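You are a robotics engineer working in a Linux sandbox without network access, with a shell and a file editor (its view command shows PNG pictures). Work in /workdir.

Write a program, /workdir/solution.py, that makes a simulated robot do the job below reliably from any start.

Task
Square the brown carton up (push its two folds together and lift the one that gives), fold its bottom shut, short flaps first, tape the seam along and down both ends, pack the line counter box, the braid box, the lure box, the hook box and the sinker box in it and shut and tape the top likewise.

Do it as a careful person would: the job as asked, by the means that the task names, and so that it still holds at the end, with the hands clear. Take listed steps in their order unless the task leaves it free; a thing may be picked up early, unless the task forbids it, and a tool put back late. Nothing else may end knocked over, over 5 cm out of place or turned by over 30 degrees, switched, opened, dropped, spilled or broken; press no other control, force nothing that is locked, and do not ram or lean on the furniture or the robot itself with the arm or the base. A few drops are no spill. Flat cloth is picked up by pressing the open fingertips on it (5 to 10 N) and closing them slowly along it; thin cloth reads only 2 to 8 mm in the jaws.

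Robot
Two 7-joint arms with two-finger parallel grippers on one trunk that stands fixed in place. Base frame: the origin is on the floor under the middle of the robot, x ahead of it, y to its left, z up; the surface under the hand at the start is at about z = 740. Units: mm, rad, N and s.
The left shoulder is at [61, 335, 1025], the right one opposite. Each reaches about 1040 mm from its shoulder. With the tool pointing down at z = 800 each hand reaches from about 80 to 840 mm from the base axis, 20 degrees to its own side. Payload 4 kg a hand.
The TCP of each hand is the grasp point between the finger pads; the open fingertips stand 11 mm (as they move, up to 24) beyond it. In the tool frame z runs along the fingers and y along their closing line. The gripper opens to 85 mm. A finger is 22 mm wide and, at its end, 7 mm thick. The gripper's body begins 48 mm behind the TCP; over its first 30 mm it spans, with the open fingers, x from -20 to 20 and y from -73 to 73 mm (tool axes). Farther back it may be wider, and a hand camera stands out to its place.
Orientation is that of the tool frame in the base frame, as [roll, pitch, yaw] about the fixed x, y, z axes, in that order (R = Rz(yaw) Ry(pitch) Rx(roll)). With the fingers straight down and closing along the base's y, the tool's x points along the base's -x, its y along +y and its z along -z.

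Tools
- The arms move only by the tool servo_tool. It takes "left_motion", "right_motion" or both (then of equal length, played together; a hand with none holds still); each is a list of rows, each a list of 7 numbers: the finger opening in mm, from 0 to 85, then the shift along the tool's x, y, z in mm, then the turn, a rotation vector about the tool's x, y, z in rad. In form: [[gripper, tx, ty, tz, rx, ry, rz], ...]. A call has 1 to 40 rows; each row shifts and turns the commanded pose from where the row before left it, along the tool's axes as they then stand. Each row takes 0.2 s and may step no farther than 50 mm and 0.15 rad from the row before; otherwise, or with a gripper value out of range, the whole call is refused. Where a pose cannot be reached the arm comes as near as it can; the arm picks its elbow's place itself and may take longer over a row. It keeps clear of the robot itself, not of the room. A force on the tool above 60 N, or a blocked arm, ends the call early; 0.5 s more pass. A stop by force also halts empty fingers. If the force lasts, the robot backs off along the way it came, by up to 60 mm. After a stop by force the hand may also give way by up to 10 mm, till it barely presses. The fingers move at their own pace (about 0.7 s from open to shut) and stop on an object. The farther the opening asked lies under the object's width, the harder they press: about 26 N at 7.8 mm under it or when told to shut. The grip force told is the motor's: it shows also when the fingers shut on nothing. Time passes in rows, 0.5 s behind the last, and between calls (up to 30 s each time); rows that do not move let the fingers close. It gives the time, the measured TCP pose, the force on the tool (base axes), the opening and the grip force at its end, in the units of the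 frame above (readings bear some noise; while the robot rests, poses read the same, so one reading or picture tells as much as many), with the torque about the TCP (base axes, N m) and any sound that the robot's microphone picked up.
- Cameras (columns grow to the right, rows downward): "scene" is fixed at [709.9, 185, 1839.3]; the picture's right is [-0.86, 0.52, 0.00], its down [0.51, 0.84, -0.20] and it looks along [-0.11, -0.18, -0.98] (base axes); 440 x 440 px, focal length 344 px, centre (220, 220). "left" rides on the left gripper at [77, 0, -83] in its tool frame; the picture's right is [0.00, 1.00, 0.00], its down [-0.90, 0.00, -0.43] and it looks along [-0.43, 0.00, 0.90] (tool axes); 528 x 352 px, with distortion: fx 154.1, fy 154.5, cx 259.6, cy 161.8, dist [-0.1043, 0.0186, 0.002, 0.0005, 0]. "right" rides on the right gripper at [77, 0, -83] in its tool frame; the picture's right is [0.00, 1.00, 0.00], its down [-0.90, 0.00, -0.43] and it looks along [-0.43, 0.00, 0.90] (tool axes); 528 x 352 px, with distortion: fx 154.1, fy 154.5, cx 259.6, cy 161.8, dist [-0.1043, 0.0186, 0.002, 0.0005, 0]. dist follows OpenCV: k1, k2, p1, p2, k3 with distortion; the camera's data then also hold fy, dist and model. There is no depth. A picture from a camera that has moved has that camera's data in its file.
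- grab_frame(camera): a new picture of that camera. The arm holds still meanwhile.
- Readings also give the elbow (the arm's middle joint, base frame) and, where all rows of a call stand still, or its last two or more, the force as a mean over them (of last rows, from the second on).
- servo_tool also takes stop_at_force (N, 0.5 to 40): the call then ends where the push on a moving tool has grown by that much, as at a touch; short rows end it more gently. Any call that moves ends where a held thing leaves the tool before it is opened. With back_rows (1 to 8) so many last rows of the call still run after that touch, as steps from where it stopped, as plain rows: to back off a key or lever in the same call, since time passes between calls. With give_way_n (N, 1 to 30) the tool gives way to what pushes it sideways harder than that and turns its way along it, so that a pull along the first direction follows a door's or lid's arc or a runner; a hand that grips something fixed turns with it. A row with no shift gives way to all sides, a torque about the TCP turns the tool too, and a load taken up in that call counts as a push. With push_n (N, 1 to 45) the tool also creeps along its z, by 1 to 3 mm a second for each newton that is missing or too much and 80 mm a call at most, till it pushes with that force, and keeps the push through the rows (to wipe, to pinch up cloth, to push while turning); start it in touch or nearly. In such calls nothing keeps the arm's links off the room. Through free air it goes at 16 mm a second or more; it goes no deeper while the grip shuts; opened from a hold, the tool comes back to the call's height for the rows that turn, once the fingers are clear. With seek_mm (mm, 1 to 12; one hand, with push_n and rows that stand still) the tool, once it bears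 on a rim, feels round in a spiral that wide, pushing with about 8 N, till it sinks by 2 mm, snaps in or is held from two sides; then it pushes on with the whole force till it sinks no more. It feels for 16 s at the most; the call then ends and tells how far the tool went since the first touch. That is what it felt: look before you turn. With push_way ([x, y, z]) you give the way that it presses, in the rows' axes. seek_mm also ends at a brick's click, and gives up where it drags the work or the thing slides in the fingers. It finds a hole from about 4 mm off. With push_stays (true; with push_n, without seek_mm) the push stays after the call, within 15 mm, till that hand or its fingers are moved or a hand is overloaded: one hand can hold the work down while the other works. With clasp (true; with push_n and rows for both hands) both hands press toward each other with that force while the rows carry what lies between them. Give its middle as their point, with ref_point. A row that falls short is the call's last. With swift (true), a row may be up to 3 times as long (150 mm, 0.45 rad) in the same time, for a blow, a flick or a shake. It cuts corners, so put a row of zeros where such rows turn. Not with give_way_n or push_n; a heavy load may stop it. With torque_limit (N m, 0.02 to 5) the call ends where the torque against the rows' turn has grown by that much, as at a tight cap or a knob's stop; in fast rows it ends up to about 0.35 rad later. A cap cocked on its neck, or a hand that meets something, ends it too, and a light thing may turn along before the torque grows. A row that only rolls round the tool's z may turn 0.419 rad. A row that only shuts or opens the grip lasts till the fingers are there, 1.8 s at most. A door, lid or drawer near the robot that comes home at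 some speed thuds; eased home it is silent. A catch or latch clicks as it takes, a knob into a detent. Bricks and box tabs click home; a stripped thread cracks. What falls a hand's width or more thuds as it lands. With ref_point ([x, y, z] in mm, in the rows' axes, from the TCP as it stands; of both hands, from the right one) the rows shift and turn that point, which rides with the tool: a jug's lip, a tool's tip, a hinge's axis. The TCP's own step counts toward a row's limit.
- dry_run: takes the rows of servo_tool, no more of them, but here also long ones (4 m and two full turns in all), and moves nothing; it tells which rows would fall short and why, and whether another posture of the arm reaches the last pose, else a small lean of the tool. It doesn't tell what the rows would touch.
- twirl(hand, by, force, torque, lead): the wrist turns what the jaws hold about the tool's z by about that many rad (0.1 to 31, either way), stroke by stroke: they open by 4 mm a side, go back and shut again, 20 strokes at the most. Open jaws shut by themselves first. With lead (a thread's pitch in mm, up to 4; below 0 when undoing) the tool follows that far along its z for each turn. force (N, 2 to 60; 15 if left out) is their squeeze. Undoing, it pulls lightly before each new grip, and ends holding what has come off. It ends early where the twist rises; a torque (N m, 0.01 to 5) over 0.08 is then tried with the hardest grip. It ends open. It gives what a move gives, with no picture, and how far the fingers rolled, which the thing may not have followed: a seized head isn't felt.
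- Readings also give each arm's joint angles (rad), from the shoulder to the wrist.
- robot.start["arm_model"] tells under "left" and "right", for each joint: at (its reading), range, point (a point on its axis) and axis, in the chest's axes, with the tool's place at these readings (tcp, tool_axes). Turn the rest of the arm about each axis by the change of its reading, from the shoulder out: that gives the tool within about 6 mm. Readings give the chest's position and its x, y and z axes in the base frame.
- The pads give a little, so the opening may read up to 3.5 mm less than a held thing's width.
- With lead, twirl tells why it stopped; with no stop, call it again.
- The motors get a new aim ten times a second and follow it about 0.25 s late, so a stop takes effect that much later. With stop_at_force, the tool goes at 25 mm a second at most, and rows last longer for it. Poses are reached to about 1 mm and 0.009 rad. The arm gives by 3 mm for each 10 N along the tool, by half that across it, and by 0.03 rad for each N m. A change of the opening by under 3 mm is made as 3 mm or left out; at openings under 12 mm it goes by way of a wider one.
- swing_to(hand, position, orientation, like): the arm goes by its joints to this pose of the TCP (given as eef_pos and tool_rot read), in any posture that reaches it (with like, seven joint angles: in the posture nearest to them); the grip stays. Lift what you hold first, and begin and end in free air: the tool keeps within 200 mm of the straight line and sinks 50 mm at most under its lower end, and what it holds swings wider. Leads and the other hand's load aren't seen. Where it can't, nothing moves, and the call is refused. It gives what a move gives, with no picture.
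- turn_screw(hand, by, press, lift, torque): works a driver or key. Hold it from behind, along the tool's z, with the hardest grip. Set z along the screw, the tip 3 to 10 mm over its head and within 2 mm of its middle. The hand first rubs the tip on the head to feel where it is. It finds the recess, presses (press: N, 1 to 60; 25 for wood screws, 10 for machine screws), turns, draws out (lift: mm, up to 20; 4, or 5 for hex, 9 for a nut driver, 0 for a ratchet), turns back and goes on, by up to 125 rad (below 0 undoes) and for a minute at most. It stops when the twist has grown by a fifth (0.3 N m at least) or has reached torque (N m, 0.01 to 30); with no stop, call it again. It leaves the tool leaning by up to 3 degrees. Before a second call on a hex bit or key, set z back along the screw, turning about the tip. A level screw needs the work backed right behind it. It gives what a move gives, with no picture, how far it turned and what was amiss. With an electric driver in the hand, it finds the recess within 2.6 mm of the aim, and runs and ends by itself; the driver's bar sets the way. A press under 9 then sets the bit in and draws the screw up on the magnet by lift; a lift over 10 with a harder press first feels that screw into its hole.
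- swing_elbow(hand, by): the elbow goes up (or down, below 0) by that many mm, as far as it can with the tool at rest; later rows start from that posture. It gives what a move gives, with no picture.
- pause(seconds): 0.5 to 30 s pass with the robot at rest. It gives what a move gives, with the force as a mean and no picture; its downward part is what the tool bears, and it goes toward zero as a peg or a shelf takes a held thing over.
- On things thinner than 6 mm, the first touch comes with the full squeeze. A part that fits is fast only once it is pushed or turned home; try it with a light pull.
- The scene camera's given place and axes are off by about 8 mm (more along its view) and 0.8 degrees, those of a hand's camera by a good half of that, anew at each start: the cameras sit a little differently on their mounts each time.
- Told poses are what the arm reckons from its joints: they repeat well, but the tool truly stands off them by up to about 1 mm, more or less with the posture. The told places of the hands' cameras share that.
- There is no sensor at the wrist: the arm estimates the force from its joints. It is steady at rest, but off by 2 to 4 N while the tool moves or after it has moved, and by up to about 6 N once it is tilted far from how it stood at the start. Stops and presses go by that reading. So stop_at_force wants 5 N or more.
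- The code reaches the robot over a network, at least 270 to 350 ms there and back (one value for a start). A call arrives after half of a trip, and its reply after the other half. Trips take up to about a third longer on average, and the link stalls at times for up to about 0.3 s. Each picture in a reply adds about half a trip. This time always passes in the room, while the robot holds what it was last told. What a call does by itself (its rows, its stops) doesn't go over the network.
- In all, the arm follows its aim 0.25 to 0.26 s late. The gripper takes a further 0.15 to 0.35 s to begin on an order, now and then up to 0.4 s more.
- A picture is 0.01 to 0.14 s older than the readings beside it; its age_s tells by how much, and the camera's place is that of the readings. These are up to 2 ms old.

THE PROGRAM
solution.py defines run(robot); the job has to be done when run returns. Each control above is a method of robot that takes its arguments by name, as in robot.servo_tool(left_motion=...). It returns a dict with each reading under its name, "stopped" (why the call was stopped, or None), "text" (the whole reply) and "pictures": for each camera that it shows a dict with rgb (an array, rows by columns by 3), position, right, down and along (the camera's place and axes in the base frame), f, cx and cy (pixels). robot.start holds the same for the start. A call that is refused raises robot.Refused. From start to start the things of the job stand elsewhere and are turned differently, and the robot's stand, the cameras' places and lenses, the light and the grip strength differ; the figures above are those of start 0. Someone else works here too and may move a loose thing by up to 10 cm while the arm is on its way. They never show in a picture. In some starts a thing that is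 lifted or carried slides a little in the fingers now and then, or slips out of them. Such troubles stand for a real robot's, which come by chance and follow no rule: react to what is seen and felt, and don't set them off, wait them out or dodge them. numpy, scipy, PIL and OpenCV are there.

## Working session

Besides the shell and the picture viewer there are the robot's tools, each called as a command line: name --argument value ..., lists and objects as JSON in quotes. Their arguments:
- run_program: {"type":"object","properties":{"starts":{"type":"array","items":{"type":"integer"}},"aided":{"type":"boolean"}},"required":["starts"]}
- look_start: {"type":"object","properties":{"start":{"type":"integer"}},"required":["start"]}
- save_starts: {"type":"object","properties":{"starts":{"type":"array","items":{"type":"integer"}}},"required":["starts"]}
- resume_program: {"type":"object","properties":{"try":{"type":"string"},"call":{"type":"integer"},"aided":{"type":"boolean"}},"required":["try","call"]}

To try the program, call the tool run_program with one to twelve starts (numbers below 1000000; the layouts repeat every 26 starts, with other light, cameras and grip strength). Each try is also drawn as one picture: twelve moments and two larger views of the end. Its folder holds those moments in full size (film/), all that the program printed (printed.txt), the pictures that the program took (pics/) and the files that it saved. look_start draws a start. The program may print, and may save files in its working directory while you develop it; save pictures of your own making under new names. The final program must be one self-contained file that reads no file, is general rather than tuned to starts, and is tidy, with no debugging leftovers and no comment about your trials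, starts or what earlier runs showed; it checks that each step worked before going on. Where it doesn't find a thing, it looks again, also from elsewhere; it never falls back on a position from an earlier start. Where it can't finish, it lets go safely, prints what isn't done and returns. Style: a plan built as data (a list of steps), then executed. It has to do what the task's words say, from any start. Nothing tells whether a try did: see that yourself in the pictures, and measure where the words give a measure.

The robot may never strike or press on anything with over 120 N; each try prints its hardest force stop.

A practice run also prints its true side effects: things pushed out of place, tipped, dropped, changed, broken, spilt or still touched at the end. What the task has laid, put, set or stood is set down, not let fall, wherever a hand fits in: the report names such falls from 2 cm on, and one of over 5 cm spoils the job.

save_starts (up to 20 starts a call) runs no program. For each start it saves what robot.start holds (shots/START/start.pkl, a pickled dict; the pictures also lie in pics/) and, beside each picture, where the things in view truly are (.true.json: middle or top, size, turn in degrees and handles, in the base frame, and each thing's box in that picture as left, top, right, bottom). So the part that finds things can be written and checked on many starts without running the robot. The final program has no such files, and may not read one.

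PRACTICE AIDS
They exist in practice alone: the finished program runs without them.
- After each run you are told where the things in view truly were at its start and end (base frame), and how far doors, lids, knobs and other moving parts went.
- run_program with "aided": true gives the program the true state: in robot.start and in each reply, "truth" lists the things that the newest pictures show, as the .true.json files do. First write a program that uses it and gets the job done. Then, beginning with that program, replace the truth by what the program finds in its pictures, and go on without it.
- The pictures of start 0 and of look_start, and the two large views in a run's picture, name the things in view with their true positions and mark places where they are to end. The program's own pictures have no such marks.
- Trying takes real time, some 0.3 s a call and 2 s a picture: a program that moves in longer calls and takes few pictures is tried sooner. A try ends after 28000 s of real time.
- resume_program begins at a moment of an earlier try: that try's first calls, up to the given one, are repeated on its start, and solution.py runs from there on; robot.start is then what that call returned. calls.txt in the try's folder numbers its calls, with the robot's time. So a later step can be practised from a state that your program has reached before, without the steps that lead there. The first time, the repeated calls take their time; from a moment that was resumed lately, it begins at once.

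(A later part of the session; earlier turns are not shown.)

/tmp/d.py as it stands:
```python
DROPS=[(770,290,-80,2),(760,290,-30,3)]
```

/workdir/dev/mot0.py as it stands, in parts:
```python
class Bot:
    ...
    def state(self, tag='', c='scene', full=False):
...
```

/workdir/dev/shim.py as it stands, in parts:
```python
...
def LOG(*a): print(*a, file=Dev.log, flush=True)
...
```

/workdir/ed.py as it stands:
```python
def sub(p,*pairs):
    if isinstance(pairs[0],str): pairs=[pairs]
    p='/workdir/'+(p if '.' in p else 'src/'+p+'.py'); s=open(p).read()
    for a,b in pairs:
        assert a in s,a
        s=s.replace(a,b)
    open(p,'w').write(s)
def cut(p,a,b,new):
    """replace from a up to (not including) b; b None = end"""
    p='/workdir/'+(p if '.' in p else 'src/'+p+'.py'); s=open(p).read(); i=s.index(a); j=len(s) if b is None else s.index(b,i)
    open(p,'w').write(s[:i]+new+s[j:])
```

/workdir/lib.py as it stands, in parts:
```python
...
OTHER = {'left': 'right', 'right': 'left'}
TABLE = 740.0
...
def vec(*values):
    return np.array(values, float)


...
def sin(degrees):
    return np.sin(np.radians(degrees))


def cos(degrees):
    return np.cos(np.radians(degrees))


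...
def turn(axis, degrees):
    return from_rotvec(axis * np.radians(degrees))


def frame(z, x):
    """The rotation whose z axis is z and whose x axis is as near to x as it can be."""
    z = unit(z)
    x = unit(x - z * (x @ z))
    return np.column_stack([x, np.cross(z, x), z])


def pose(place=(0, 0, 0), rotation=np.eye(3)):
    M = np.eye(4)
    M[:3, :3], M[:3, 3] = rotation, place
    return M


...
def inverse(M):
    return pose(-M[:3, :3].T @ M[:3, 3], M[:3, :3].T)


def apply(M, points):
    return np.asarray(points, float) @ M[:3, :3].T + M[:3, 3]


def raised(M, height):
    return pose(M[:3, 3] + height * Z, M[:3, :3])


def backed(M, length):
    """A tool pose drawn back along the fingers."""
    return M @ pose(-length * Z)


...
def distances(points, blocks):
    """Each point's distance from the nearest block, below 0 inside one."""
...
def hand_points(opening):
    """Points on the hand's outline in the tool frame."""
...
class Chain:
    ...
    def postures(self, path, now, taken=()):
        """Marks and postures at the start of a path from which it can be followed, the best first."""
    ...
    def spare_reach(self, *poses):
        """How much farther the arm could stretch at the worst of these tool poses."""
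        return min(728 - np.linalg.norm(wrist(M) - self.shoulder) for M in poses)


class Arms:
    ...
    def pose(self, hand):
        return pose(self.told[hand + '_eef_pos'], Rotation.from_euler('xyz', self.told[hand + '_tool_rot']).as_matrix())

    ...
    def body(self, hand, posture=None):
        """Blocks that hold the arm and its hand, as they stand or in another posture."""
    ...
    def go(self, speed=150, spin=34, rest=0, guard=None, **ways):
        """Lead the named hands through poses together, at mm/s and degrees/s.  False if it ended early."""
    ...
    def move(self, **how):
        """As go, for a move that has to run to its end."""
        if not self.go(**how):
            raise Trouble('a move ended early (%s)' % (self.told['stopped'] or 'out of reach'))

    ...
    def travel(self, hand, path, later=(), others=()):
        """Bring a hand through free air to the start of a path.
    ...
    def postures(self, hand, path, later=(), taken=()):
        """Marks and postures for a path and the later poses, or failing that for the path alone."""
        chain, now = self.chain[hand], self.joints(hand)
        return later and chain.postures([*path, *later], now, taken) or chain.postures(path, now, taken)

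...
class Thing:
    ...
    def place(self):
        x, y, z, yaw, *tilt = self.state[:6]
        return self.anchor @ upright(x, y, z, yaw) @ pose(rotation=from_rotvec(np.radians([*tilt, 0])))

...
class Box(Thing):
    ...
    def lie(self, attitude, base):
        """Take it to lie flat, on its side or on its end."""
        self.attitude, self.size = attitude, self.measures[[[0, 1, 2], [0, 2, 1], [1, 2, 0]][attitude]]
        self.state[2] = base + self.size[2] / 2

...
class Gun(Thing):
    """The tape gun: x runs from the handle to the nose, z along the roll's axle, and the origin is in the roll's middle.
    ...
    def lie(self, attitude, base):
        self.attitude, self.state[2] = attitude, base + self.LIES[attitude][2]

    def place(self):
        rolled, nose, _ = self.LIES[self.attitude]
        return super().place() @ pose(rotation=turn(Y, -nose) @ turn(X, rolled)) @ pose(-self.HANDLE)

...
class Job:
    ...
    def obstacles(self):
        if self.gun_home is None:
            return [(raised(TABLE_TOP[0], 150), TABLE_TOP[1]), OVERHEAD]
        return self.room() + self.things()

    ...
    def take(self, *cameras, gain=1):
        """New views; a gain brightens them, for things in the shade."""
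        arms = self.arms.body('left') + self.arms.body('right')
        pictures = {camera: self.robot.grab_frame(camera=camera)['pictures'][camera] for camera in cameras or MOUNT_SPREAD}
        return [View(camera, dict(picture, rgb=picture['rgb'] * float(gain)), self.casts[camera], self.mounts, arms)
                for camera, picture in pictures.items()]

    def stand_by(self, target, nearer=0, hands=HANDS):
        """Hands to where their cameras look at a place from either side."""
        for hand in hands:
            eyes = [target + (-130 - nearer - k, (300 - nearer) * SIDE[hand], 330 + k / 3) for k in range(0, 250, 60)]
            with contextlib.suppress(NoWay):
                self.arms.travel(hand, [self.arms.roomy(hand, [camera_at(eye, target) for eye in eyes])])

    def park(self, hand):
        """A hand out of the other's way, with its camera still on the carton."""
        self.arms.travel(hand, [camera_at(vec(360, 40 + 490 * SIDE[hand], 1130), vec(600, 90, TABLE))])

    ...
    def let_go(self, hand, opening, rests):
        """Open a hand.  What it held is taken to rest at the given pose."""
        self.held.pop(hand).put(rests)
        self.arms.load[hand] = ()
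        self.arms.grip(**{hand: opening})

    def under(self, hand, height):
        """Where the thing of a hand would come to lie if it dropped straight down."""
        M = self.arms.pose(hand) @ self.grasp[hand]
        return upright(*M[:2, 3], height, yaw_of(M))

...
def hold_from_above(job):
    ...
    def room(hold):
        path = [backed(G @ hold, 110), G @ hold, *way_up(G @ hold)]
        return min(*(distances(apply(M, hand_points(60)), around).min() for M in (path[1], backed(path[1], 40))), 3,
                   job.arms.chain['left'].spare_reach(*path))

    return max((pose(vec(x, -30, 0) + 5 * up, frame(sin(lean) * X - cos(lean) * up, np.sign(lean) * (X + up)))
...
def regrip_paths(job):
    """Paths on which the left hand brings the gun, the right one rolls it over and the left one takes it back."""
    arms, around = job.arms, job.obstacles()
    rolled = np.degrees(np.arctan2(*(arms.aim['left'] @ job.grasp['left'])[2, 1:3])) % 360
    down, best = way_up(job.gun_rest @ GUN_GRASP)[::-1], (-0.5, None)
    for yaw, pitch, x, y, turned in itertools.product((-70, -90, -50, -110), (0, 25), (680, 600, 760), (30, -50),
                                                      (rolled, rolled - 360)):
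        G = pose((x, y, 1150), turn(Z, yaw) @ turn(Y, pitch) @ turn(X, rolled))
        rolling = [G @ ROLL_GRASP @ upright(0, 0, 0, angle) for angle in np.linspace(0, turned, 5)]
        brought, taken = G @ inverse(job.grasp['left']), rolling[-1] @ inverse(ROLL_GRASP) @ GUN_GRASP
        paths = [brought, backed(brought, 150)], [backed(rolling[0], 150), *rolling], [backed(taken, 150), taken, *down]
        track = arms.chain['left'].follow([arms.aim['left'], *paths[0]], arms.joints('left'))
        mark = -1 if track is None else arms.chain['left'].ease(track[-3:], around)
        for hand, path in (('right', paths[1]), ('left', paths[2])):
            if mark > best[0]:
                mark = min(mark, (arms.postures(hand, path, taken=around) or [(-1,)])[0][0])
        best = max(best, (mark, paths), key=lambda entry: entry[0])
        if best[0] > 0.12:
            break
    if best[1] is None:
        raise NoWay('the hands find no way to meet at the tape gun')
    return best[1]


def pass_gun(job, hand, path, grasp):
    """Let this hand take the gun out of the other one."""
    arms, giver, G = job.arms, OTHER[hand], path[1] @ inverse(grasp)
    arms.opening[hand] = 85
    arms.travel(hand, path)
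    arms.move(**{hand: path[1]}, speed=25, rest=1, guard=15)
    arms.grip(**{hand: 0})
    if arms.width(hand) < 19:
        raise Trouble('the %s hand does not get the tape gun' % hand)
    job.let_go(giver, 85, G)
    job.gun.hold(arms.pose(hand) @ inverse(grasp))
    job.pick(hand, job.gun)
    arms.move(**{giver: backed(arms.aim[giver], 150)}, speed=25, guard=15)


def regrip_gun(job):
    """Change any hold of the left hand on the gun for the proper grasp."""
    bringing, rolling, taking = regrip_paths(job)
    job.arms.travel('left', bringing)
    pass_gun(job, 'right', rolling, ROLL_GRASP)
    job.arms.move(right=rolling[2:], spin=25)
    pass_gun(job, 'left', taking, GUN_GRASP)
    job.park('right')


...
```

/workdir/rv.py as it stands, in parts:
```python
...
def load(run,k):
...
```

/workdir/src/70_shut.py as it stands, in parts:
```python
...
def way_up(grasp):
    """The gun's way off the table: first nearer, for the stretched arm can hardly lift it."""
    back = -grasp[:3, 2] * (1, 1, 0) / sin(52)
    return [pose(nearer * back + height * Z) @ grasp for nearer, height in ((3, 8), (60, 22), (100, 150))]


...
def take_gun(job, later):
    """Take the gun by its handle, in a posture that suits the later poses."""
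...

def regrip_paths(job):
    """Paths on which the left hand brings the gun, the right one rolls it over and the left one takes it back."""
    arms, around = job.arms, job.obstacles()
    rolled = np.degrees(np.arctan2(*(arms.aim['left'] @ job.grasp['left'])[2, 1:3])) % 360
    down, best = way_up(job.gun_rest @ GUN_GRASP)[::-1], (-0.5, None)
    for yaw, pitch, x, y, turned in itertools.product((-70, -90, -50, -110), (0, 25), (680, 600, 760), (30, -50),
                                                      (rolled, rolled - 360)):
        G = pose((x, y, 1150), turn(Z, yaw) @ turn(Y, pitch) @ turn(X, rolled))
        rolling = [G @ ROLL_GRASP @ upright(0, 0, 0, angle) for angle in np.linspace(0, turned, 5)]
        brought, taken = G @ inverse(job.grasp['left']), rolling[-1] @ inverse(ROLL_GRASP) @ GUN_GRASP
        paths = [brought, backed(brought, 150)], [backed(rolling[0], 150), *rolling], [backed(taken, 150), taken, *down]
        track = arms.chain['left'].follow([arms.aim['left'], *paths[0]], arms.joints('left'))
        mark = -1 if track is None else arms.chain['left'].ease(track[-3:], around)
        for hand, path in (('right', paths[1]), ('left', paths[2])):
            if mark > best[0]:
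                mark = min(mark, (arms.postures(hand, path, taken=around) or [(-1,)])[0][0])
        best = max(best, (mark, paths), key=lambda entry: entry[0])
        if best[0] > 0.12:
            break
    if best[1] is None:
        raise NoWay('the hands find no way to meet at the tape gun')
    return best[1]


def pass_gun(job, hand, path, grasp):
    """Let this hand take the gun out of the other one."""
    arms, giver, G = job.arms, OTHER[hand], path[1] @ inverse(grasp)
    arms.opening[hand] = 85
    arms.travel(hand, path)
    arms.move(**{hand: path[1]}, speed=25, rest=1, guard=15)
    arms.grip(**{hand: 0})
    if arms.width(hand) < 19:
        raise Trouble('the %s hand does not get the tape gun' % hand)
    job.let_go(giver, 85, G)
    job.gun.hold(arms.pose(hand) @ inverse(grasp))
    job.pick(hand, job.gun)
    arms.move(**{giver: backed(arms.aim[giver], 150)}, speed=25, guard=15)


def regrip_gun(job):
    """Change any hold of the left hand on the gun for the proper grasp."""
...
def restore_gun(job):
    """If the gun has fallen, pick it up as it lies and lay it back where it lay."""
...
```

```bash
cd /workdir && cat src/50_job.py && cat t_drop.py
```

```text
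# ---------------------------------------------------------------- what is known while the job goes on

BOXES = {'line counter box': ((85, 52, 40), (27, 7, 0.8, 150)),
         'braid box': ((75, 52, 36), (120, 45, 0.25, 70)),
         'lure box': ((110, 38, 28), (217, 25, 0.4, 110)),
         'hook box': ((66, 38, 24), (4, 11, 0.5, 175)),
         'sinker box': ((60, 44, 28), (54, 10, 0.6, 150))}
ON_LEGS, ON_BOTTOM = TABLE + 126, TABLE + 52      # height of the carton's middle
TABLE_TOP = block(np.eye(4), (150, 1500), (-900, 900), (0, TABLE))
OVERHEAD = block(np.eye(4), (-500, 1500), (-900, 900), (1560, 2500))
TRIES = 3


class Job:
    def __init__(self, robot):
        self.robot = robot
        self.mounts = {camera: np.zeros(6) for camera in MOUNT_SPREAD}
        self.casts = {camera: colour_cast(robot.start['pictures'][camera]) for camera in MOUNT_SPREAD}
        self.carton, self.gun = Carton(), Gun()
        self.boxes = {name: Box(name, *looks) for name, looks in BOXES.items()}
        self.packed, self.held = [], {}
        self.grasp, self.first_glimpse = {}, {}      # a grasp is a held thing's pose in the tool frame
        self.edge = self.leaflet = self.box_places = self.gun_home = self.gun_rest = None
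        self.arms = Arms(robot, self.obstacles)

    def things(self, *but):
        """Blocks of the things that are in no hand."""
        return [part for thing in (self.carton, self.gun, *self.boxes.values())
                if thing not in but and thing not in self.held.values() for part in thing.bulk()]

    def obstacles(self):
        if self.gun_home is None:
            return [(raised(TABLE_TOP[0], 150), TABLE_TOP[1]), OVERHEAD]
        return self.room() + self.things()

    def room(self):
        """The table, the overhead camera's space, the sloping leaflet, the wall and the clutter beyond the gun."""
        return [TABLE_TOP, OVERHEAD, block(self.leaflet @ pose(rotation=turn(X, 36)), (0, 700), (0, 300), (-200, 0)),
                block(self.leaflet, (-900, 1200), (260, 500), (0, 1200)),
                block(self.gun_home, (-200, 600), (100, 700), (-30, 60))]

    def contents(self, *but):
        return [part for box in self.packed if box not in but for part in box.blocks()]

    def take(self, *cameras, gain=1):
        """New views; a gain brightens them, for things in the shade."""
        arms = self.arms.body('left') + self.arms.body('right')
        pictures = {camera: self.robot.grab_frame(camera=camera)['pictures'][camera] for camera in cameras or MOUNT_SPREAD}
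        return [View(camera, dict(picture, rgb=picture['rgb'] * float(gain)), self.casts[camera], self.mounts, arms)
                for camera, picture in pictures.items()]

    def stand_by(self, target, nearer=0, hands=HANDS):
        """Hands to where their cameras look at a place from either side."""
        for hand in hands:
            eyes = [target + (-130 - nearer - k, (300 - nearer) * SIDE[hand], 330 + k / 3) for k in range(0, 250, 60)]
            with contextlib.suppress(NoWay):
                self.arms.travel(hand, [self.arms.roomy(hand, [camera_at(eye, target) for eye in eyes])])

    def park(self, hand):
        """A hand out of the other's way, with its camera still on the carton."""
        self.arms.travel(hand, [camera_at(vec(360, 40 + 490 * SIDE[hand], 1130), vec(600, 90, TABLE))])

    def bring_both(self, paths):
        """Bring both hands to the starts of their paths.  If the left arm bars the way, the right one goes first."""
        try:
            self.arms.travel('left', paths['left'], others=paths['right'])
            self.arms.travel('right', paths['right'])
        except NoWay:
            self.park('left')
            self.arms.travel('right', paths['right'], others=paths['left'])
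            self.arms.travel('left', paths['left'])

    def sight_carton(self, views, unknown):
        """Fit the carton to pictures; unknown gives the range of each angle that may have changed much."""
        carton, others = self.carton, self.things(self.carton, *self.packed)
        carton.spread[4:] = [0, 0, 5 * (carton.angle > 5 or 6 in unknown)] + [0] * 8 if carton.lying else \
            [0.5, 0.5, 3] + [8] * 4 + [2 * (carton.state[11] < 45)] * 4
        first, before = carton.state.copy(), carton.middle()
        grids = [(18, 6, range(-6, 7, 3)), (120, 8, range(-32, 33, 4))]
        for attempt in range(5 if unknown else 3):
            carton.state = first.copy()
            if attempt < 2:
                search(carton, views, *grids[attempt], others)
            else:
                carton.state[list(unknown)] = [np.linspace(*ends, 7)[2 * attempt - 3] for ends in unknown.values()]
                find(carton, views, others)
            for _ in range(2 * bool(unknown)):
                if not carton.lying:
                    refine([carton], views, others, (4, 2))
                for k, (low, high) in unknown.items():
                    search(carton, views, 18 * carton.lying, 6, np.arange(low, high + 1, 3) - carton.state[k], others, k)
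                search(carton, views, 9, 3, range(-2, 3, 2), others)
            refine([carton], views, others)
            if agreement(carton, views, others)[0] > 0.3:
                for box in self.packed:
                    box.put(carton.middle() @ inverse(before) @ box.place())
                return True
        carton.state = first
        return False

    def see_carton(self, unknown=(), hands=()):
        """Look at the carton; the named hands are free to go and look.  Gives its middle, level."""
        for attempt in range(TRIES):
            self.stand_by(self.carton.middle()[:3, 3], 70 * attempt, hands)
            if self.sight_carton(self.take(), self.carton.any_shape() if attempt else dict(unknown)):
                return upright(*self.carton.middle()[:3, 3], self.carton.state[3])
        raise Trouble('the carton is not to be seen')

    def sight(self, thing, views):
        """Fit a thing on the table to pictures: near its last place, else anywhere."""
        others, first, attitude = self.things(thing, *self.packed), thing.state.copy(), thing.attitude
        if thing.fallen:
            edges, colour = best_attitude(thing, lambda: find(thing, views, others), [TABLE])
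        else:
            search(thing, views, 12, 3, range(-6, 7, 3), others)
            refine([thing], views, others)
            edges, colour = agreement(thing, views, others)
            if edges < 0.5 or colour < 0.15:
                edges, colour = find(thing, views, others)
        if edges < 0.45 or colour < 0.15:
            thing.lie(attitude, TABLE)
            thing.state = first
            return False
        return True

    def see(self, thing, hands):
        """Look at a thing on the table, if need be from elsewhere too."""
        for attempt in range(TRIES + 1):
            if attempt:
                self.stand_by(thing.place()[:3, 3] * (0.8 if thing is self.gun else 1, 1, 1), 70 * (attempt - 1), hands)
            if self.sight(thing, self.take('scene', *hands)):
                return thing.place()
            thing.fallen |= attempt > 0
        raise Trouble('the %s is not to be seen' % thing.name)

    def pick(self, hand, thing):
        """Take note that the jaws have closed on a thing."""
        arms, tool = self.arms, inverse(self.arms.pose(hand))
        self.held[hand], self.grasp[hand], thing.fallen = thing, tool @ thing.place(), False
        arms.load[hand] = [(tool @ M, half) for M, half in thing.bulk()]
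        arms.least_width[hand] = (arms.width(hand) + arms.opening[hand]) / 2
        if thing is not self.carton:
            self.first_glimpse[hand] = self.glimpse(hand)

    def glimpse(self, hand):
        """How far off its grasp the hand's camera sees the held thing; None if that is not clear."""
        thing, views = self.held[hand], self.take(hand)
        thing.hold(self.arms.pose(hand) @ self.grasp[hand])
        usual, thing.spread = thing.spread, vec(8, 3, 6, 1.5, 1.5, 8)
        refine([thing], views, reaches=(12, 9, 6, 4, 3, 2, 1.5))
        thing.spread = usual
        return thing.state.copy() if agreement(thing, views)[0] > 0.55 else None

    def present_grasp(self, hand):
        """The grasp, with what the held thing has slid between the jaws since it was taken."""
        thing, first, now = self.held[hand], self.first_glimpse[hand], self.glimpse(hand)
        thing.state[:] = 0 if first is None or now is None else (now - first) * (1, 0, 1, 0, 0, 1)
        return inverse(self.arms.pose(hand)) @ thing.place()

    def let_go(self, hand, opening, rests):
        """Open a hand.  What it held is taken to rest at the given pose."""
        self.held.pop(hand).put(rests)
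        self.arms.load[hand] = ()
        self.arms.grip(**{hand: opening})

    def under(self, hand, height):
        """Where the thing of a hand would come to lie if it dropped straight down."""
        M = self.arms.pose(hand) @ self.grasp[hand]
        return upright(*M[:2, 3], height, yaw_of(M))

    def least_lean(self, hand, make, leans, spare=8):
        """The first of these leans at which the poses made with it are all within reach."""
        room = [self.arms.chain[hand].spare_reach(*make(lean)) for lean in leans]
        return leans[int(np.argmax(np.minimum(room, spare)))]

    def best_spot(self, height, works, off_boxes):
        """Where the carton best stands: on the table, off the other things, and in reach for the works.

        Each work is a hand and the poses that it has to take, in the carton's frame.
        """
        loose = outline([part for box in self.boxes.values() if box not in self.packed for part in box.blocks()], 5)
        hand = self.gun.place() @ GUN_GRASP
        arm = np.vstack([np.linspace(hand[:3, 3], wrist(hand), 8), np.linspace(wrist(hand), self.arms.chain['left'].shoulder, 14)])
        places = np.array([(x, y, height) for x in range(440, 760, 10) for y in range(-60, 300, 10)], float)
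        best = -np.inf, None
        for yaw in range(75, 111, 5):
            R = turn(Z, yaw)

            def outside(points, half):
                out = np.abs((points - places[:, None]) @ R) - half
                return (np.linalg.norm(np.maximum(out, 0), axis=2) + np.minimum(out.max(axis=2), 0)).min(axis=1)

            corners = places[:, None] + np.array([(114 * a, 79 * b, 0) for a in (1, -1) for b in (1, -1)]) @ R.T
            rooms = [-apply(inverse(self.edge), corners)[..., 1].max(axis=1) + 5,
                     -apply(inverse(self.leaflet), corners)[..., 1].max(axis=1) - 30,
                     outside(loose, (114, 79, 200)) - off_boxes, outside(arm, (114, 79, 60)) - 55]
            for hand, poses in works:
                wrists = places[:, None] + np.array([wrist(M) for M in poses]) @ R.T
                arms = wrists - self.arms.chain[hand].shoulder
                stretch = np.linalg.norm(arms, axis=2)
                elbow = np.arccos(np.clip((stretch - 78600 / stretch) / 628, -1, 1))
                bend = np.arccos((arms * (np.array([M[:3, 2] for M in poses]) @ R.T)).sum(axis=2) / stretch) - elbow
                crossing = 130 + SIDE[hand] * wrists[..., 1]
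                rooms += [2 * np.min([720 - stretch, stretch - 290], axis=(0, 2)), np.min([150 * (1.9 - bend), crossing], axis=(0, 2))]
            marks = sum(np.minimum(room, 25) + 3 * np.minimum(room, 0) for room in rooms)
            marks -= abs(yaw - 90) / 4 + np.linalg.norm(places[:, :2] - (580, 100), axis=1) / 50
            if marks.max() > best[0]:
                best = marks.max(), pose(places[marks.argmax()], R)
        return best[1]


def find_flat(job, views):
    """Find the flat carton in the scene picture, then in those of the hands, whose nearer cameras tell its place better."""
    carton = job.carton
    for mount in job.mounts.values():
        mount[:] = 0
    find(carton, views[:1])
    seen_from_above = carton.state[:3].copy()
    search(carton, views[1:], 40, 4, range(-4, 5, 2))
    refine([carton], views[1:])
    job.mounts['scene'][:3] = (carton.state[:3] - seen_from_above) @ views[0].told[:3, :3]
    refine([carton], views, reaches=(7, 5, 4, 3, 2), mounts=job.mounts)
    return agreement(carton, views)[0] > 0.4


def look_round(job):
    """Find everything, and from several sides, which also tells how the cameras sit on their mounts."""
    carton, gun, arms = job.carton, job.gun, job.arms
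    for attempt in range(TRIES):
        job.stand_by(vec(600, 60, TABLE + 40), 70 * attempt)
        views = job.take()
        if find_flat(job, views):
            break
    else:
        raise Trouble('the flat carton is not to be seen')
    middle, near = apply(carton.place(), [(0, 0, 0), (-230, -60, 0)])
    sights = {'left': [(vec(640, 330, 1090), vec(1000, 120, TABLE), Z), (middle + (-40, 30, 330), middle, X),
                       (middle + (-100, 20, 280), middle - 30 * X, Y)],
              'right': [(near + (20, -30, 330), near, X), (near + (0, -60, 270), near + 40 * X, -Y)]}
    for hand in HANDS:
        back = arms.aim[hand]
        for place, target, up in sights[hand]:
            arms.travel(hand, [camera_at(place, target, up)])
            views += job.take(hand)
        arms.travel(hand, [back])
    refine([carton], views, reaches=(6, 4, 3, 2, 1.5), mounts=job.mounts)
    found = [carton]
    for thing in (gun, *job.boxes.values()):
        if find(thing, views, [part for other in found for part in other.bulk()])[0] > 0.4:
            found.append(thing)
    for _ in range(2):
        refine(found, views, mounts=job.mounts)
    job.edge = border(views[0], carton, 1, (-280, 450), (60, 330))
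    job.leaflet = border(views[0], carton, -1, (-130, 130), (130, 480))
    for thing in (gun, *job.boxes.values()):
        if thing not in found:
            thing.state[:2] = (900, 100) if thing is gun else near[:2]
            job.see(thing, HANDS)
    job.leaflet = job.leaflet @ pose((apply(inverse(job.leaflet), gun.place()[:3, 3])[0] + 130, 0, 0))
    job.gun_home, job.box_places = gun.place(), [box.place()[:2, 3] for box in job.boxes.values()]
import sys
args=sys.argv[1:]; sys.argv=['x']; 
src=open('fake.py').read().split('for n in map(int,sys.argv[1:])')[0]; exec(src); sys.argv=['x']*int(args[2])
rng=np.random.default_rng(int(args[0]))
def reply(s,text=''):
    r=_rep(s,text)
    for h in HANDS:
        if s.g[h]==0:
            M=inverse(s.job.gun.place())@s.M[h]
            r[h+'_grip_width']=W.setdefault(h,50 if h=='right' else np.abs(M[:3,1])@(0,22,32))
        else: W.pop(h,None)
    return r
W={}; _rep=Fake.reply; Fake.reply=reply
for k in range(int(args[1])):
    n=int(rng.integers(26)); t0=time.time(); f=Fake(n); job=f.job=Job(f); l=L[n]; f.step=5
    job.stand_by(vec(600,60,780))
    job.gun.put(upright(*l['hub'][:2],769,l['hub'][2])); job.gun_home=job.gun.place()
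    for kk,b in job.boxes.items():
        c,y,_=l['boxes'].get(kk,((300,0),0,0)); b.put(upright(*c,b.state[2],y))
    job.box_places=[b.place()[:2,3] for b in job.boxes.values()]
    job.edge=upright(*l['edge'][0],740,l['edge'][1]); job.leaflet=upright(*l['leaf'][0],740,l['leaf'][1]+180)
    job.leaflet=job.leaflet@pose((apply(inverse(job.leaflet),job.gun.place()[:3,3])[0]+130,0,0))
    job.carton.put(upright(300,-700,744,0))
    draw_gun_near(job); job.gun_rest=job.gun.place()
    job.carton.lying=False; job.carton.state[6:]=[90]+[55]*4+[0]*4
    job.carton.put(job.best_spot(ON_LEGS,closing_works()+clasping_works(0),20))
    att=int(rng.choice(eval(args[3]))) if len(args)>3 else int(rng.integers(4)); g=job.gun; home=apply(g.place(),Gun.HANDLE); yaw=g.state[3]
    for _ in range(999):
        g.lie(att,TABLE); u=rng.uniform(); g.state[:2]=home[:2]*u+(1-u)*vec(650,330)+rng.normal(0,40,2); g.state[3]=-90*(1-u)+u*((yaw+180)%360-180)+rng.normal(0,25)
        P=outline(g.bulk(),9)
        if distances(P,job.things(g)+job.room()[2:]).min()>3 and apply(inverse(job.edge),P)[:,1].max()<40: break
    job.park('right'); g.fallen=True; info='%d att %d %s car %s'%(n,att,np.r_[apply(g.place(),Gun.HANDLE)[:2],g.state[3]],job.carton.state[[0,1,3]])
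    try: restore_gun(job)
    except Trouble as e: info+=' TROUBLE %s in %s'%(e,[x.name+':%d'%x.lineno for x in traceback.extract_tb(e.__traceback__)][1:-1])
    print(info,'sw',f.sw,'%.0fs'%(time.time()-t0),*['%s %s %.0f;'%(*k[1:],v) for k,v in f.notes.items()],flush=True)
```

```bash
cd /workdir && python - <<'E'
s=open('t_drop.py').read()
s=s.replace("M=inverse(s.job.gun.place())@s.M[h]","o=OTHER[h]; M=inverse(s.M[o]@s.job.grasp[o] if o in s.job.held else s.job.gun.place())@s.M[h]")
open('t_drop.py','w').write(s)
E
cat src/*.py > lib.py; cat fake.py | head -70; (timeout 500 python t_drop.py 1 8 7 "[2]" > /tmp/a.txt 2>&1 &  timeout 500 python t_drop.py 2 8 7 "[1,3]" > /tmp/b.txt 2>&1; wait); cat /tmp/a.txt /tmp/b.txt
```

```text
import sys,time,pickle,traceback
import lib, tools
from lib import *
np.set_printoptions(precision=0,suppress=True,linewidth=200)
L=pickle.load(open('layouts.pkl','rb'))
class Refused(Exception): pass
class Fake:
    Refused=Refused
    def __init__(s,n):
        s.start=tools.start(n); s.ch={h:Chain(s.start,h) for h in HANDS}; s.q={h:np.array(s.start[h+'_joint angles']) for h in HANDS}; s.g=dict.fromkeys(HANDS,85.); s.notes={}; s.n=0; s.sw=0
        s.M={h:s.ch[h].forward(s.q[h])[0] for h in HANDS}; s.job=None
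    def reply(s,text=''):
        r=dict(stopped=None,text=text)
        for h in HANDS:
            M=s.M[h]; g=s.g[h]
            if g==0 and h=='left' and (s.job.held.get(h) is s.job.gun or (M[2,3]<790 and np.linalg.norm(M[:3,3]-s.job.gun.place()[:3,3])<200 and M[2,2]>-0.8)): g=22.4
            if g==0 and h=='left' and s.step==4: g=3.6
            if g in (48,34,40) : g+=3.2
            r.update({h+'_eef_pos':M[:3,3].copy(),h+'_tool_rot':Rotation.from_matrix(M[:3,:3]).as_euler('xyz'),h+'_joint angles':s.q[h],h+'_force':[0,0,0],h+'_grip_width':g})
        return r
    def low(s,key,v):
        who=[x for x in traceback.extract_stack() if x.filename.endswith('lib.py') and x.name not in ('go','move','grip','travel','glide','swing','wait','roll','squeeze')][-1]
        k=(s.step,who.name,key); s.notes[k]=min(v,s.notes.get(k,999))
    def check(s,h):
        j=s.job
        if j.gun_home is None: return
        M,P,_=s.ch[h].forward(s.q[h]); hp=apply(s.M[h],hand_points(s.g[h])); arm=np.vstack([np.linspace(P[2],P[3],4),np.linspace(P[3],P[5],7)])
        busy=[t for t in j.boxes.values() if np.linalg.norm(t.place()[:3,3]-M[:3,3])<60 and s.step>8]+([j.gun] if np.linalg.norm(j.gun.place()[:3,3]-M[:3,3])<230 and M[2,2]>-0.8 else [])
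        B=j.things(j.carton,*busy,*j.packed)+j.obstacles()[2:3]
        v=distances(hp,B).min()
        if v<2: s.low(h[0]+' hand-thing',v)
        if hp[:,2].min()<741: s.low(h[0]+' table',hp[:,2].min()-740)
        v=min(distances(arm,j.obstacles()).min()-48,distances(hp[-80:],j.things() if not j.carton.lying and not 8<=s.step<=8 else B).min()+5)
        if v<2: s.low(h[0]+' arm-thing',v)
        o=HANDS[1-HANDS.index(h)]; Po=s.ch[o].forward(s.q[o])[1]; Mo=s.M[o]
        OB=[rod(Po[1],Po[3],48),rod(Po[3],Po[5],42),block(Mo,(-38,38),(-38,38),(-345,-80)),block(Mo,(-56,99),(-22,22),(-116,-80)),block(Mo,(-18,18),(-65,65),(-85,-20))]
        pts=np.vstack([hp,apply(s.M[h],outline(j.arms.load[h],4))])
        v=min(distances(pts,OB).min(),distances(arm,OB).min()-45)
        if v<6: s.low('arm-arm',v)
        if v<-3 and len(sys.argv)<3: print('   arm-arm',h,M[:3,3],100*s.q[h],100*s.q[o],distances(pts,OB).min(),distances(arm,OB).argmin(),[distances(arm,[b]).min().round() for b in OB])
    def play(s,k,real):
        s.n+=1; q=dict(s.q); M=dict(s.M); n=len(next(v for a,v in k.items() if a.endswith('_motion')))
        for i in range(n):
            for h in HANDS:
                if h+'_motion' in k:
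                    r=k[h+'_motion'][i]; N=M[h]@pose(r[1:4],from_rotvec(r[4:]))
                    if real: assert np.linalg.norm(r[1:4])<=50.01 and np.linalg.norm(r[4:])<=0.1501
                    t=s.ch[h].follow([M[h],N],q[h])
                    if t is None:
                        if real: s.low(h[0]+' REACH',s.ch[h].spare_reach(N)); len(sys.argv)<3 and print('  reach',s.step,i,n,N[:3,3],100*q[h])
                        return 'would fall short: row out of reach'
                    q[h],M[h]=t[-1],N
                    if real:
                        s.q[h],s.M[h],s.g[h]=q[h],N,r[0]
                        if i%3==0 or i==n-1: s.check(h)
        return 'heard: snap'
    def servo_tool(s,**k): return s.reply(s.play(k,True))
    def dry_run(s,**k): return dict(text=s.play(k,False))
    def pause(s,seconds): return s.reply()
    def swing_to(s,hand,position,orientation,like):
        ch=s.ch[hand]; P=np.array([ch.forward(q)[0][:3,3] for q in np.linspace(s.q[hand],like,15)]); a,b=P[0],P[-1]; t=np.clip((P-a)@(b-a)/((b-a)@(b-a)+1e-6),0,1)
        if np.linalg.norm(P-a-t[:,None]*(b-a),axis=1).max()>200 or P[:,2].min()<min(a[2],b[2])-50: raise Refused('x')
        if s.job.held.get(hand) is s.job.gun and apart(s.M[hand],ch.forward(np.array(like))[0])[1]>25: raise Refused('x')
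        s.sw+=1; s.q[hand]=np.array(like); s.M[hand]=pose(position,Rotation.from_euler('xyz',orientation).as_matrix()); return s.reply()
def sight_carton(job,views,unknown):
    return True
Job.take=lambda job,*c,**k:[0,0]; Job.sight_carton=sight_carton; Job.sight=lambda *a:True
Job.glimpse=lambda job,h: job.held[h].hold(job.arms.pose(h)@job.grasp[h]); lib.see_inside=lambda *a: True
lib.tape_shows=lambda *a:1
LOGS=[]; _pw=lib.packing_way
12 att 2 [922. 145. -25.] car [650.  90.  95.] TROUBLE a move ended early (out of reach) in ['restore_gun:1779', 'regrip_gun:1748', 'pass_gun:1739'] sw 0 11s pass_gun r REACH 9;
13 att 2 [748. 231. -56.] car [610.  20.  80.] TROUBLE a move ended early (out of reach) in ['restore_gun:1779', 'regrip_gun:1748', 'pass_gun:1739'] sw 0 11s pass_gun limit q6 4; pass_gun r REACH 11;
2 att 2 [882. 137. -58.] car [640.  70.  90.] TROUBLE a move ended early (out of reach) in ['restore_gun:1779', 'regrip_gun:1748', 'pass_gun:1739'] sw 0 11s pass_gun limit q6 4; pass_gun r REACH 9;
0 att 2 [789. 239. -57.] car [600. 140. 110.] TROUBLE the right arm finds no way to [ 666. -150. 1150.] in ['restore_gun:1779', 'regrip_gun:1746', 'pass_gun:1731', 'travel:80'] sw 4 15s
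7 att 2 [807. 305. -45.] car [630.  90.  95.] TROUBLE a move ended early (out of reach) in ['restore_gun:1779', 'regrip_gun:1748', 'pass_gun:1739'] sw 1 11s pass_gun limit q6 4; pass_gun r REACH 10;
3 att 2 [713. 350. -76.] car [520.  90.  95.] TROUBLE the hands find no way to meet at the tape gun in ['restore_gun:1779', 'regrip_gun:1744'] sw 1 9s
22 att 2 [781. 383. -86.] car [620.  90.  95.] TROUBLE the left arm finds no way to [781. 373. 880.] in ['restore_gun:1776', 'lift_gun:1644', 'travel:80'] sw 1 3s
4 att 2 [868. 286. -57.] car [620.  90.  95.] TROUBLE the right arm finds no way to [ 666. -150. 1150.] in ['restore_gun:1779', 'regrip_gun:1746', 'pass_gun:1731', 'travel:80'] sw 0 15s
21 att 1 [851. 219. -42.] car [660.  70.  90.] sw 2 11s pass_gun limit q6 3;
5 att 3 [786. 242. -89.] car [620. 110. 100.] TROUBLE the left arm finds no way to [786. 267. 889.] in ['restore_gun:1776', 'lift_gun:1644', 'travel:80'] sw 1 4s
24 att 1 [850. 114. -48.] car [600.   0.  75.] sw 1 11s
1 att 1 [754. 270. -62.] car [620.  70.  90.] sw 1 11s
25 att 1 [715. 321. -57.] car [660. 100. 100.] TROUBLE the right arm finds no way to [ 600. -230. 1216.] in ['restore_gun:1779', 'regrip_gun:1746', 'pass_gun:1731', 'travel:80'] sw 4 16s
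12 att 3 [837. 233. -40.] car [650.  90.  95.] TROUBLE the hands find no way to meet at the tape gun in ['restore_gun:1779', 'regrip_gun:1744'] sw 1 9s
12 att 3 [779. 341. -90.] car [650.  90.  95.] TROUBLE the left arm finds no way to [779. 337. 893.] in ['restore_gun:1776', 'lift_gun:1644', 'travel:80'] sw 0 4s
11 att 1 [896. 152. -13.] car [640.  40.  85.] TROUBLE the left arm finds no way to [ 600.   45. 1125.] in ['restore_gun:1779', 'regrip_gun:1745', 'travel:80'] sw 2 16s
```

```bash
cd /workdir && python - <<'E'
from ed import sub
sub('src/70_shut.py',"""[backed(rolling[0], 150), *rolling], [backed(taken, 150), taken, *down]""","""[backed(rolling[0], 90), *rolling, backed(rolling[-1], 90)], [backed(taken, 150), taken, *down]""")
sub('src/70_shut.py',"job.arms.move(right=rolling[2:], spin=25)","job.arms.move(right=rolling[2:-1], spin=25)")
sub('src/70_shut.py',"backed(arms.aim[giver], 150)}, speed=25","backed(arms.aim[giver], 90 if giver == 'right' else 150)}, speed=25")
s=open('t_drop.py').read()
s=s.replace("    except Trouble as e: info+=","""    except Trouble as e:
        tb=e.__traceback__
        while tb.tb_next: tb=tb.tb_next
        v=tb.tb_frame.f_locals
        if 'leads' in v:
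            A=job.arms; h=v['hand']; o=OTHER[h]; p=v['path']; hp=apply(p[0],hand_points(A.opening[h]))
            info+=' [obst %.0f other %.0f load %.0f marks %s]'%(distances(hp,A.obstacles()).min(),distances(hp,A.body(o)).min(),distances(hp,[(A.pose(o)@M,x) for M,x in A.load[o]]).min() if A.load[o] else 99,[(round(m,2),(100*q).round()) for m,q in A.postures(h,p,taken=A.body(o))[:2]])
        info+=""")
open('t_drop.py','w').write(s)
E
cat src/*.py > lib.py; (timeout 500 python t_drop.py 1 8 7 "[2]" > /tmp/a.txt 2>&1 &  timeout 500 python t_drop.py 2 8 7 "[1,3]" > /tmp/b.txt 2>&1; wait); cat /tmp/a.txt /tmp/b.txt
```

```text
12 att 2 [922. 145. -25.] car [650.  90.  95.] sw 0 12s pass_gun limit q7 3;
13 att 2 [748. 231. -56.] car [610.  20.  80.] sw 0 12s pass_gun limit q7 3;
2 att 2 [882. 137. -58.] car [640.  70.  90.] sw 0 11s pass_gun limit q7 3;
0 att 2 [789. 239. -57.] car [600. 140. 110.] sw 5 13s
7 att 2 [807. 305. -45.] car [630.  90.  95.] sw 1 12s pass_gun limit q7 3;
3 att 2 [713. 350. -76.] car [520.  90.  95.] [obst 47 other 196 load 53 marks [(np.float64(-0.08), array([ -11.,  115.,  -11.,   59., -141.,  196.,   17.])), (np.float64(-0.1), array([ -29.,  130., -112.,   56.,  -53.,  171.,   -0.]))]] TROUBLE the right arm finds no way to [ 645.  -94. 1150.] in ['restore_gun:1779', 'regrip_gun:1746', 'pass_gun:1731', 'travel:80'] sw 8 14s
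22 att 2 [781. 383. -86.] car [620.  90.  95.] [obst 78 other 795 load 99 marks []] TROUBLE the left arm finds no way to [781. 373. 880.] in ['restore_gun:1776', 'lift_gun:1644', 'travel:80'] sw 1 3s
4 att 2 [868. 286. -57.] car [620.  90.  95.] sw 1 11s
21 att 1 [851. 219. -42.] car [660.  70.  90.] sw 2 11s pass_gun limit q6 3;
5 att 3 [786. 242. -89.] car [620. 110. 100.] [obst 50 other 742 load 99 marks []] TROUBLE the left arm finds no way to [786. 267. 889.] in ['restore_gun:1776', 'lift_gun:1644', 'travel:80'] sw 1 4s
24 att 1 [850. 114. -48.] car [600.   0.  75.] sw 1 10s
1 att 1 [754. 270. -62.] car [620.  70.  90.] sw 1 10s
25 att 1 [715. 321. -57.] car [660. 100. 100.] sw 1 10s pass_gun limit q7 4; pass_gun limit q6 3;
12 att 3 [837. 233. -40.] car [650.  90.  95.] TROUBLE the hands find no way to meet at the tape gun in ['restore_gun:1779', 'regrip_gun:1744'] sw 1 9s
12 att 3 [779. 341. -90.] car [650.  90.  95.] [obst 46 other 782 load 99 marks []] TROUBLE the left arm finds no way to [779. 337. 893.] in ['restore_gun:1776', 'lift_gun:1644', 'travel:80'] sw 0 4s
11 att 1 [896. 152. -13.] car [640.  40.  85.] [obst 144 other 541 load 99 marks [(np.float64(0.25), array([ -81.,   64., -130.,  159.,  -15.,   78.,  106.])), (np.float64(0.25), array([-50.,  38., -64., 160., -75.,  95., 152.]))]] TROUBLE the left arm finds no way to [ 568.  119. 1125.] in ['restore_gun:1779', 'regrip_gun:1745', 'travel:80'] sw 2 13s
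```

```bash
cd /workdir && python - <<'E'
from ed import sub
sub('src/70_shut.py',"""        return min(*(distances(apply(M, hand_points(60)), around).min() for M in (path[1], backed(path[1], 40))), 3,
                   job.arms.chain['left'].spare_reach(*path))
""","""        free = min(distances(apply(M, hand_points(60)), around).min() for M in (path[1], backed(path[1], 40)))
        return bool(job.arms.postures('left', path)), min(free, job.arms.chain['left'].spare_reach(*path), 3)
""")
E
cat src/*.py > lib.py; cat dev/drop.py; cat res.py; cat src/30_things.py | sed -n 1,200p | grep -n "class Gun" -A48; (timeout 500 python t_drop.py 1 8 7 "[2]" > /tmp/a.txt 2>&1 &  timeout 500 python t_drop.py 2 8 7 "[1,3]" > /tmp/b.txt 2>&1; wait); cat /tmp/a.txt /tmp/b.txt | grep TROUBLE
```

```text
def gun_truth(gun):
    t=Dev.truth['red tape gun']; c,h=np.array(t['centre']),np.array(t['handles'][0]); best=None
    for att in range(4):
        g=Gun(); g.lie(att,TABLE); g.state[3]=t['yaw']
        g.state[:2]+=(h-apply(g.place(),Gun.HANDLE))[:2]
        e=np.linalg.norm(apply(g.place(),[Gun.HANDLE,(-31.6,-12.9,0)])-[h,c])
        if best is None or e<best[0]: best=e,att,g.state.copy()
    return best,t
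_sight2=Job.sight
def sight2(job,thing,views):
    ok=_sight2(job,thing,views)
    if thing is job.gun and (thing.fallen or thing.attitude) and 'red tape gun' in Dev.truth:
        (e,att,state),t=gun_truth(thing); LOG('  gun truth att',att,'fit %.0f'%e,state[:4],t)
        if GUN_OVERRIDE and e<15 and (not ok or att!=thing.attitude or np.abs((state-thing.state)[:2]).max()>9):
            thing.attitude,thing.state,thing.anchor=att,state,np.eye(4); ok=True; LOG('  OVERRIDE')
    return ok
Job.sight=sight2; GUN_OVERRIDE=True
def drop(job,x,y,yaw,att):
    global GUN_GRASP
    take_gun(job,()); up=turn(X,-90*att)@Z; proper=GUN_GRASP
    GUN_GRASP=hold=pose(vec(-95,-30,0)+5*up,frame(sin(35)*X-cos(35)*up,X+up)); regrip_gun(job); GUN_GRASP=proper
    g=Gun(); g.lie(att,TABLE); g.state[[0,1,3]]=x,y,yaw; M=g.place()@hold
    job.arms.travel('left',[raised(M,100),M]); job.arms.move(left=raised(M,20),speed=60); job.arms.go(left=M,speed=25,rest=2,guard=6)
    job.let_go('left',60,job.under('left',Gun.HEIGHT)); job.gun.fallen=True
    job.arms.move(left=[backed(job.arms.aim['left'],60),raised(backed(M,60),150)])
    job.stand_by(vec(x,y,TABLE)); job.take()
    restore_gun(job)
def extra(job):
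    job.park('right')
    for d in DROPS:
        LOG('==== 50 drop',d); drop(job,*d)
# res.py run_folder first [last] [exp]: builds a resume program, prints the call to resume from
import sys,pickle,base64,subprocess
st=pickle.load(open(f'runs/{sys.argv[1]}/dev.pkl','rb'))['states'][int(sys.argv[2])]
open('/tmp/res.py','w').write(f"FIRST,LAST={sys.argv[2]},{sys.argv[3] if len(sys.argv)>3 else 99}\nSTATE={base64.b64encode(pickle.dumps(st))!r}\n")
subprocess.run(['./mk.sh','dev','/tmp/res.py']+sys.argv[4:]); print('resume at call',st['calls'])
63:class Gun(Thing):
64-    """The tape gun: x runs from the handle to the nose, z along the roll's axle, and the origin is in the roll's middle.
65-
66-    It belongs on its side, with z up.  Its state gives the place of the handle's middle.
67-    """
68-    paint, breadth, turns, attitudes = (4, 10, 0.6, 165), 24, range(0, 360, 6), 4
69-    ROLLER, HANDLE, HEIGHT = vec(105, -59.5, 0), vec(-125, -30, 0), TABLE + 29
70-    LIES = [(0, 0, 29), (90, 6, 18), (180, 0, 27), (270, 22, 35)]      # rolled by, nose raised by, height
71-
72-    def __init__(self):
73-        super().__init__('tape gun', (0, 0, self.HEIGHT, 0, 0, 0), (20, 20, 0, 20, 0, 0))
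74-
75-    def lie(self, attitude, base):
76-        self.attitude, self.state[2] = attitude, base + self.LIES[attitude][2]
77-
78-    def place(self):
79-        rolled, nose, _ = self.LIES[self.attitude]
80-        return super().place() @ pose(rotation=turn(Y, -nose) @ turn(X, rolled)) @ pose(-self.HANDLE)
81-
82-    def put(self, M):
83-        self.attitude = 0
84-        super().put(M @ pose(self.HANDLE))
85-
86-    def hold(self, M):
87-        self.attitude = 0
88-        super().hold(M @ pose(self.HANDLE))
89-
90-    def blocks(self):
91-        return [block(self.place(), (-188, -62), (-41, -19), (-16, 16))]
92-
93-    def coloured(self):
94-        return self.blocks() + [block(self.place(), (-32, 32), (-32, 32), (22, 24))] * (self.attitude == 0)
95-
96-    def bulk(self):
97-        M = self.place()
98-        return self.blocks() + [block(M, (-54, 54), (-54, 54), (-29, 26)), block(M, (-62, 118), (-72, -20), (-29, 28))]
99-
100-    def lines(self):
101-        around = np.column_stack([cos(np.arange(0, 361, 15)), sin(np.arange(0, 361, 15)), np.zeros(25)])
102-        circles = [apply(self.place(), around * radius + 24 * Z) for radius in (37, 54)]
103-        return np.concatenate([np.stack([points[:-1], points[1:]], axis=1) for points in circles])
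104-
105-
106-class Carton(Thing):
107-    """The carton: x runs along its long walls and z along its tube.
108-
109-    After the pose its state holds the angle between the walls, then how far the flaps at +x, +y, -x and -y
110-    are folded, first the four towards +z.  While it lies, the pose is that of the middle of the flat sheet:
111-    a point that stays in the lower long wall.
3 att 2 [713. 350. -76.] car [520.  90.  95.] [obst 47 other 196 load 53 marks [(np.float64(-0.08), array([ -11.,  115.,  -11.,   59., -141.,  196.,   17.])), (np.float64(-0.1), array([ -29.,  130., -112.,   56.,  -53.,  171.,   -0.]))]] TROUBLE the right arm finds no way to [ 645.  -94. 1150.] in ['restore_gun:1779', 'regrip_gun:1746', 'pass_gun:1731', 'travel:80'] sw 8 15s
22 att 2 [781. 383. -86.] car [620.  90.  95.] [obst 78 other 795 load 99 marks []] TROUBLE the left arm finds no way to [781. 373. 880.] in ['restore_gun:1776', 'lift_gun:1644', 'travel:80'] sw 1 6s
5 att 3 [786. 242. -89.] car [620. 110. 100.] [obst 50 other 742 load 99 marks []] TROUBLE the left arm finds no way to [786. 267. 889.] in ['restore_gun:1776', 'lift_gun:1644', 'travel:80'] sw 1 6s
12 att 3 [837. 233. -40.] car [650.  90.  95.] TROUBLE the hands find no way to meet at the tape gun in ['restore_gun:1779', 'regrip_gun:1744'] sw 1 9s
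12 att 3 [779. 341. -90.] car [650.  90.  95.] [obst 46 other 782 load 99 marks []] TROUBLE the left arm finds no way to [779. 337. 893.] in ['restore_gun:1776', 'lift_gun:1644', 'travel:80'] sw 0 6s
11 att 1 [896. 152. -13.] car [640.  40.  85.] [obst 144 other 541 load 99 marks [(np.float64(0.25), array([ -81.,   64., -130.,  159.,  -15.,   78.,  106.])), (np.float64(0.25), array([-50.,  38., -64., 160., -75.,  95., 152.]))]] TROUBLE the left arm finds no way to [ 568.  119. 1125.] in ['restore_gun:1779', 'regrip_gun:1745', 'travel:80'] sw 2 15s
```

```bash
cd /workdir && python - <<'E'
s=open('src/70_shut.py').read()
f=s[s.index('def regrip_paths'):s.index('def pass_gun')]
f=f.replace('def regrip_paths(job)','def drop_paths(job,att,M)').replace('(rolled, rolled - 360)','(-90*att,360-90*att)').replace('way_up(job.gun_rest @ GUN_GRASP)[::-1]','[raised(M,100),M]').replace("% 360","*0")
d=open('dev/drop.py').read()
d=d[:d.index('def drop(')]+f+'''
def drop(job,x,y,yaw,att):
    global GUN_GRASP, regrip_paths
    take_gun(job,()); up=turn(X,-90*att)@Z; proper=GUN_GRASP; usual=regrip_paths
    hold=pose(vec(-95,-30,0)+5*up,frame(sin(35)*X-cos(35)*up,X+up))
    g=Gun(); g.lie(att,TABLE); g.state[[0,1,3]]=x,y,yaw; M=g.place()@hold
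    GUN_GRASP=hold; regrip_paths=lambda job: drop_paths(job,att,M); regrip_gun(job); GUN_GRASP=proper; regrip_paths=usual
    job.arms.travel('left',[raised(M,100),M]); job.arms.move(left=raised(M,20),speed=60); job.arms.go(left=M,speed=25,rest=2,guard=6)
    job.let_go('left',60,job.under('left',Gun.HEIGHT)); job.gun.fallen=True
    job.arms.move(left=[backed(job.arms.aim['left'],60),raised(backed(M,60),150)])
    job.stand_by(vec(x,y,TABLE)); job.take()
    restore_gun(job)
def extra(job):
    job.park('right')
    for d in DROPS:
        LOG('==== 50 drop',d); drop(job,*d)
'''
open('dev/drop2.py','w').write(d)
E
echo "DROPS=[(790,260,-55,2)]" > /tmp/d.py && python res.py 053_start124 5 4 dev/drop2.py /tmp/d.py
```

```text
resume at call 92
```

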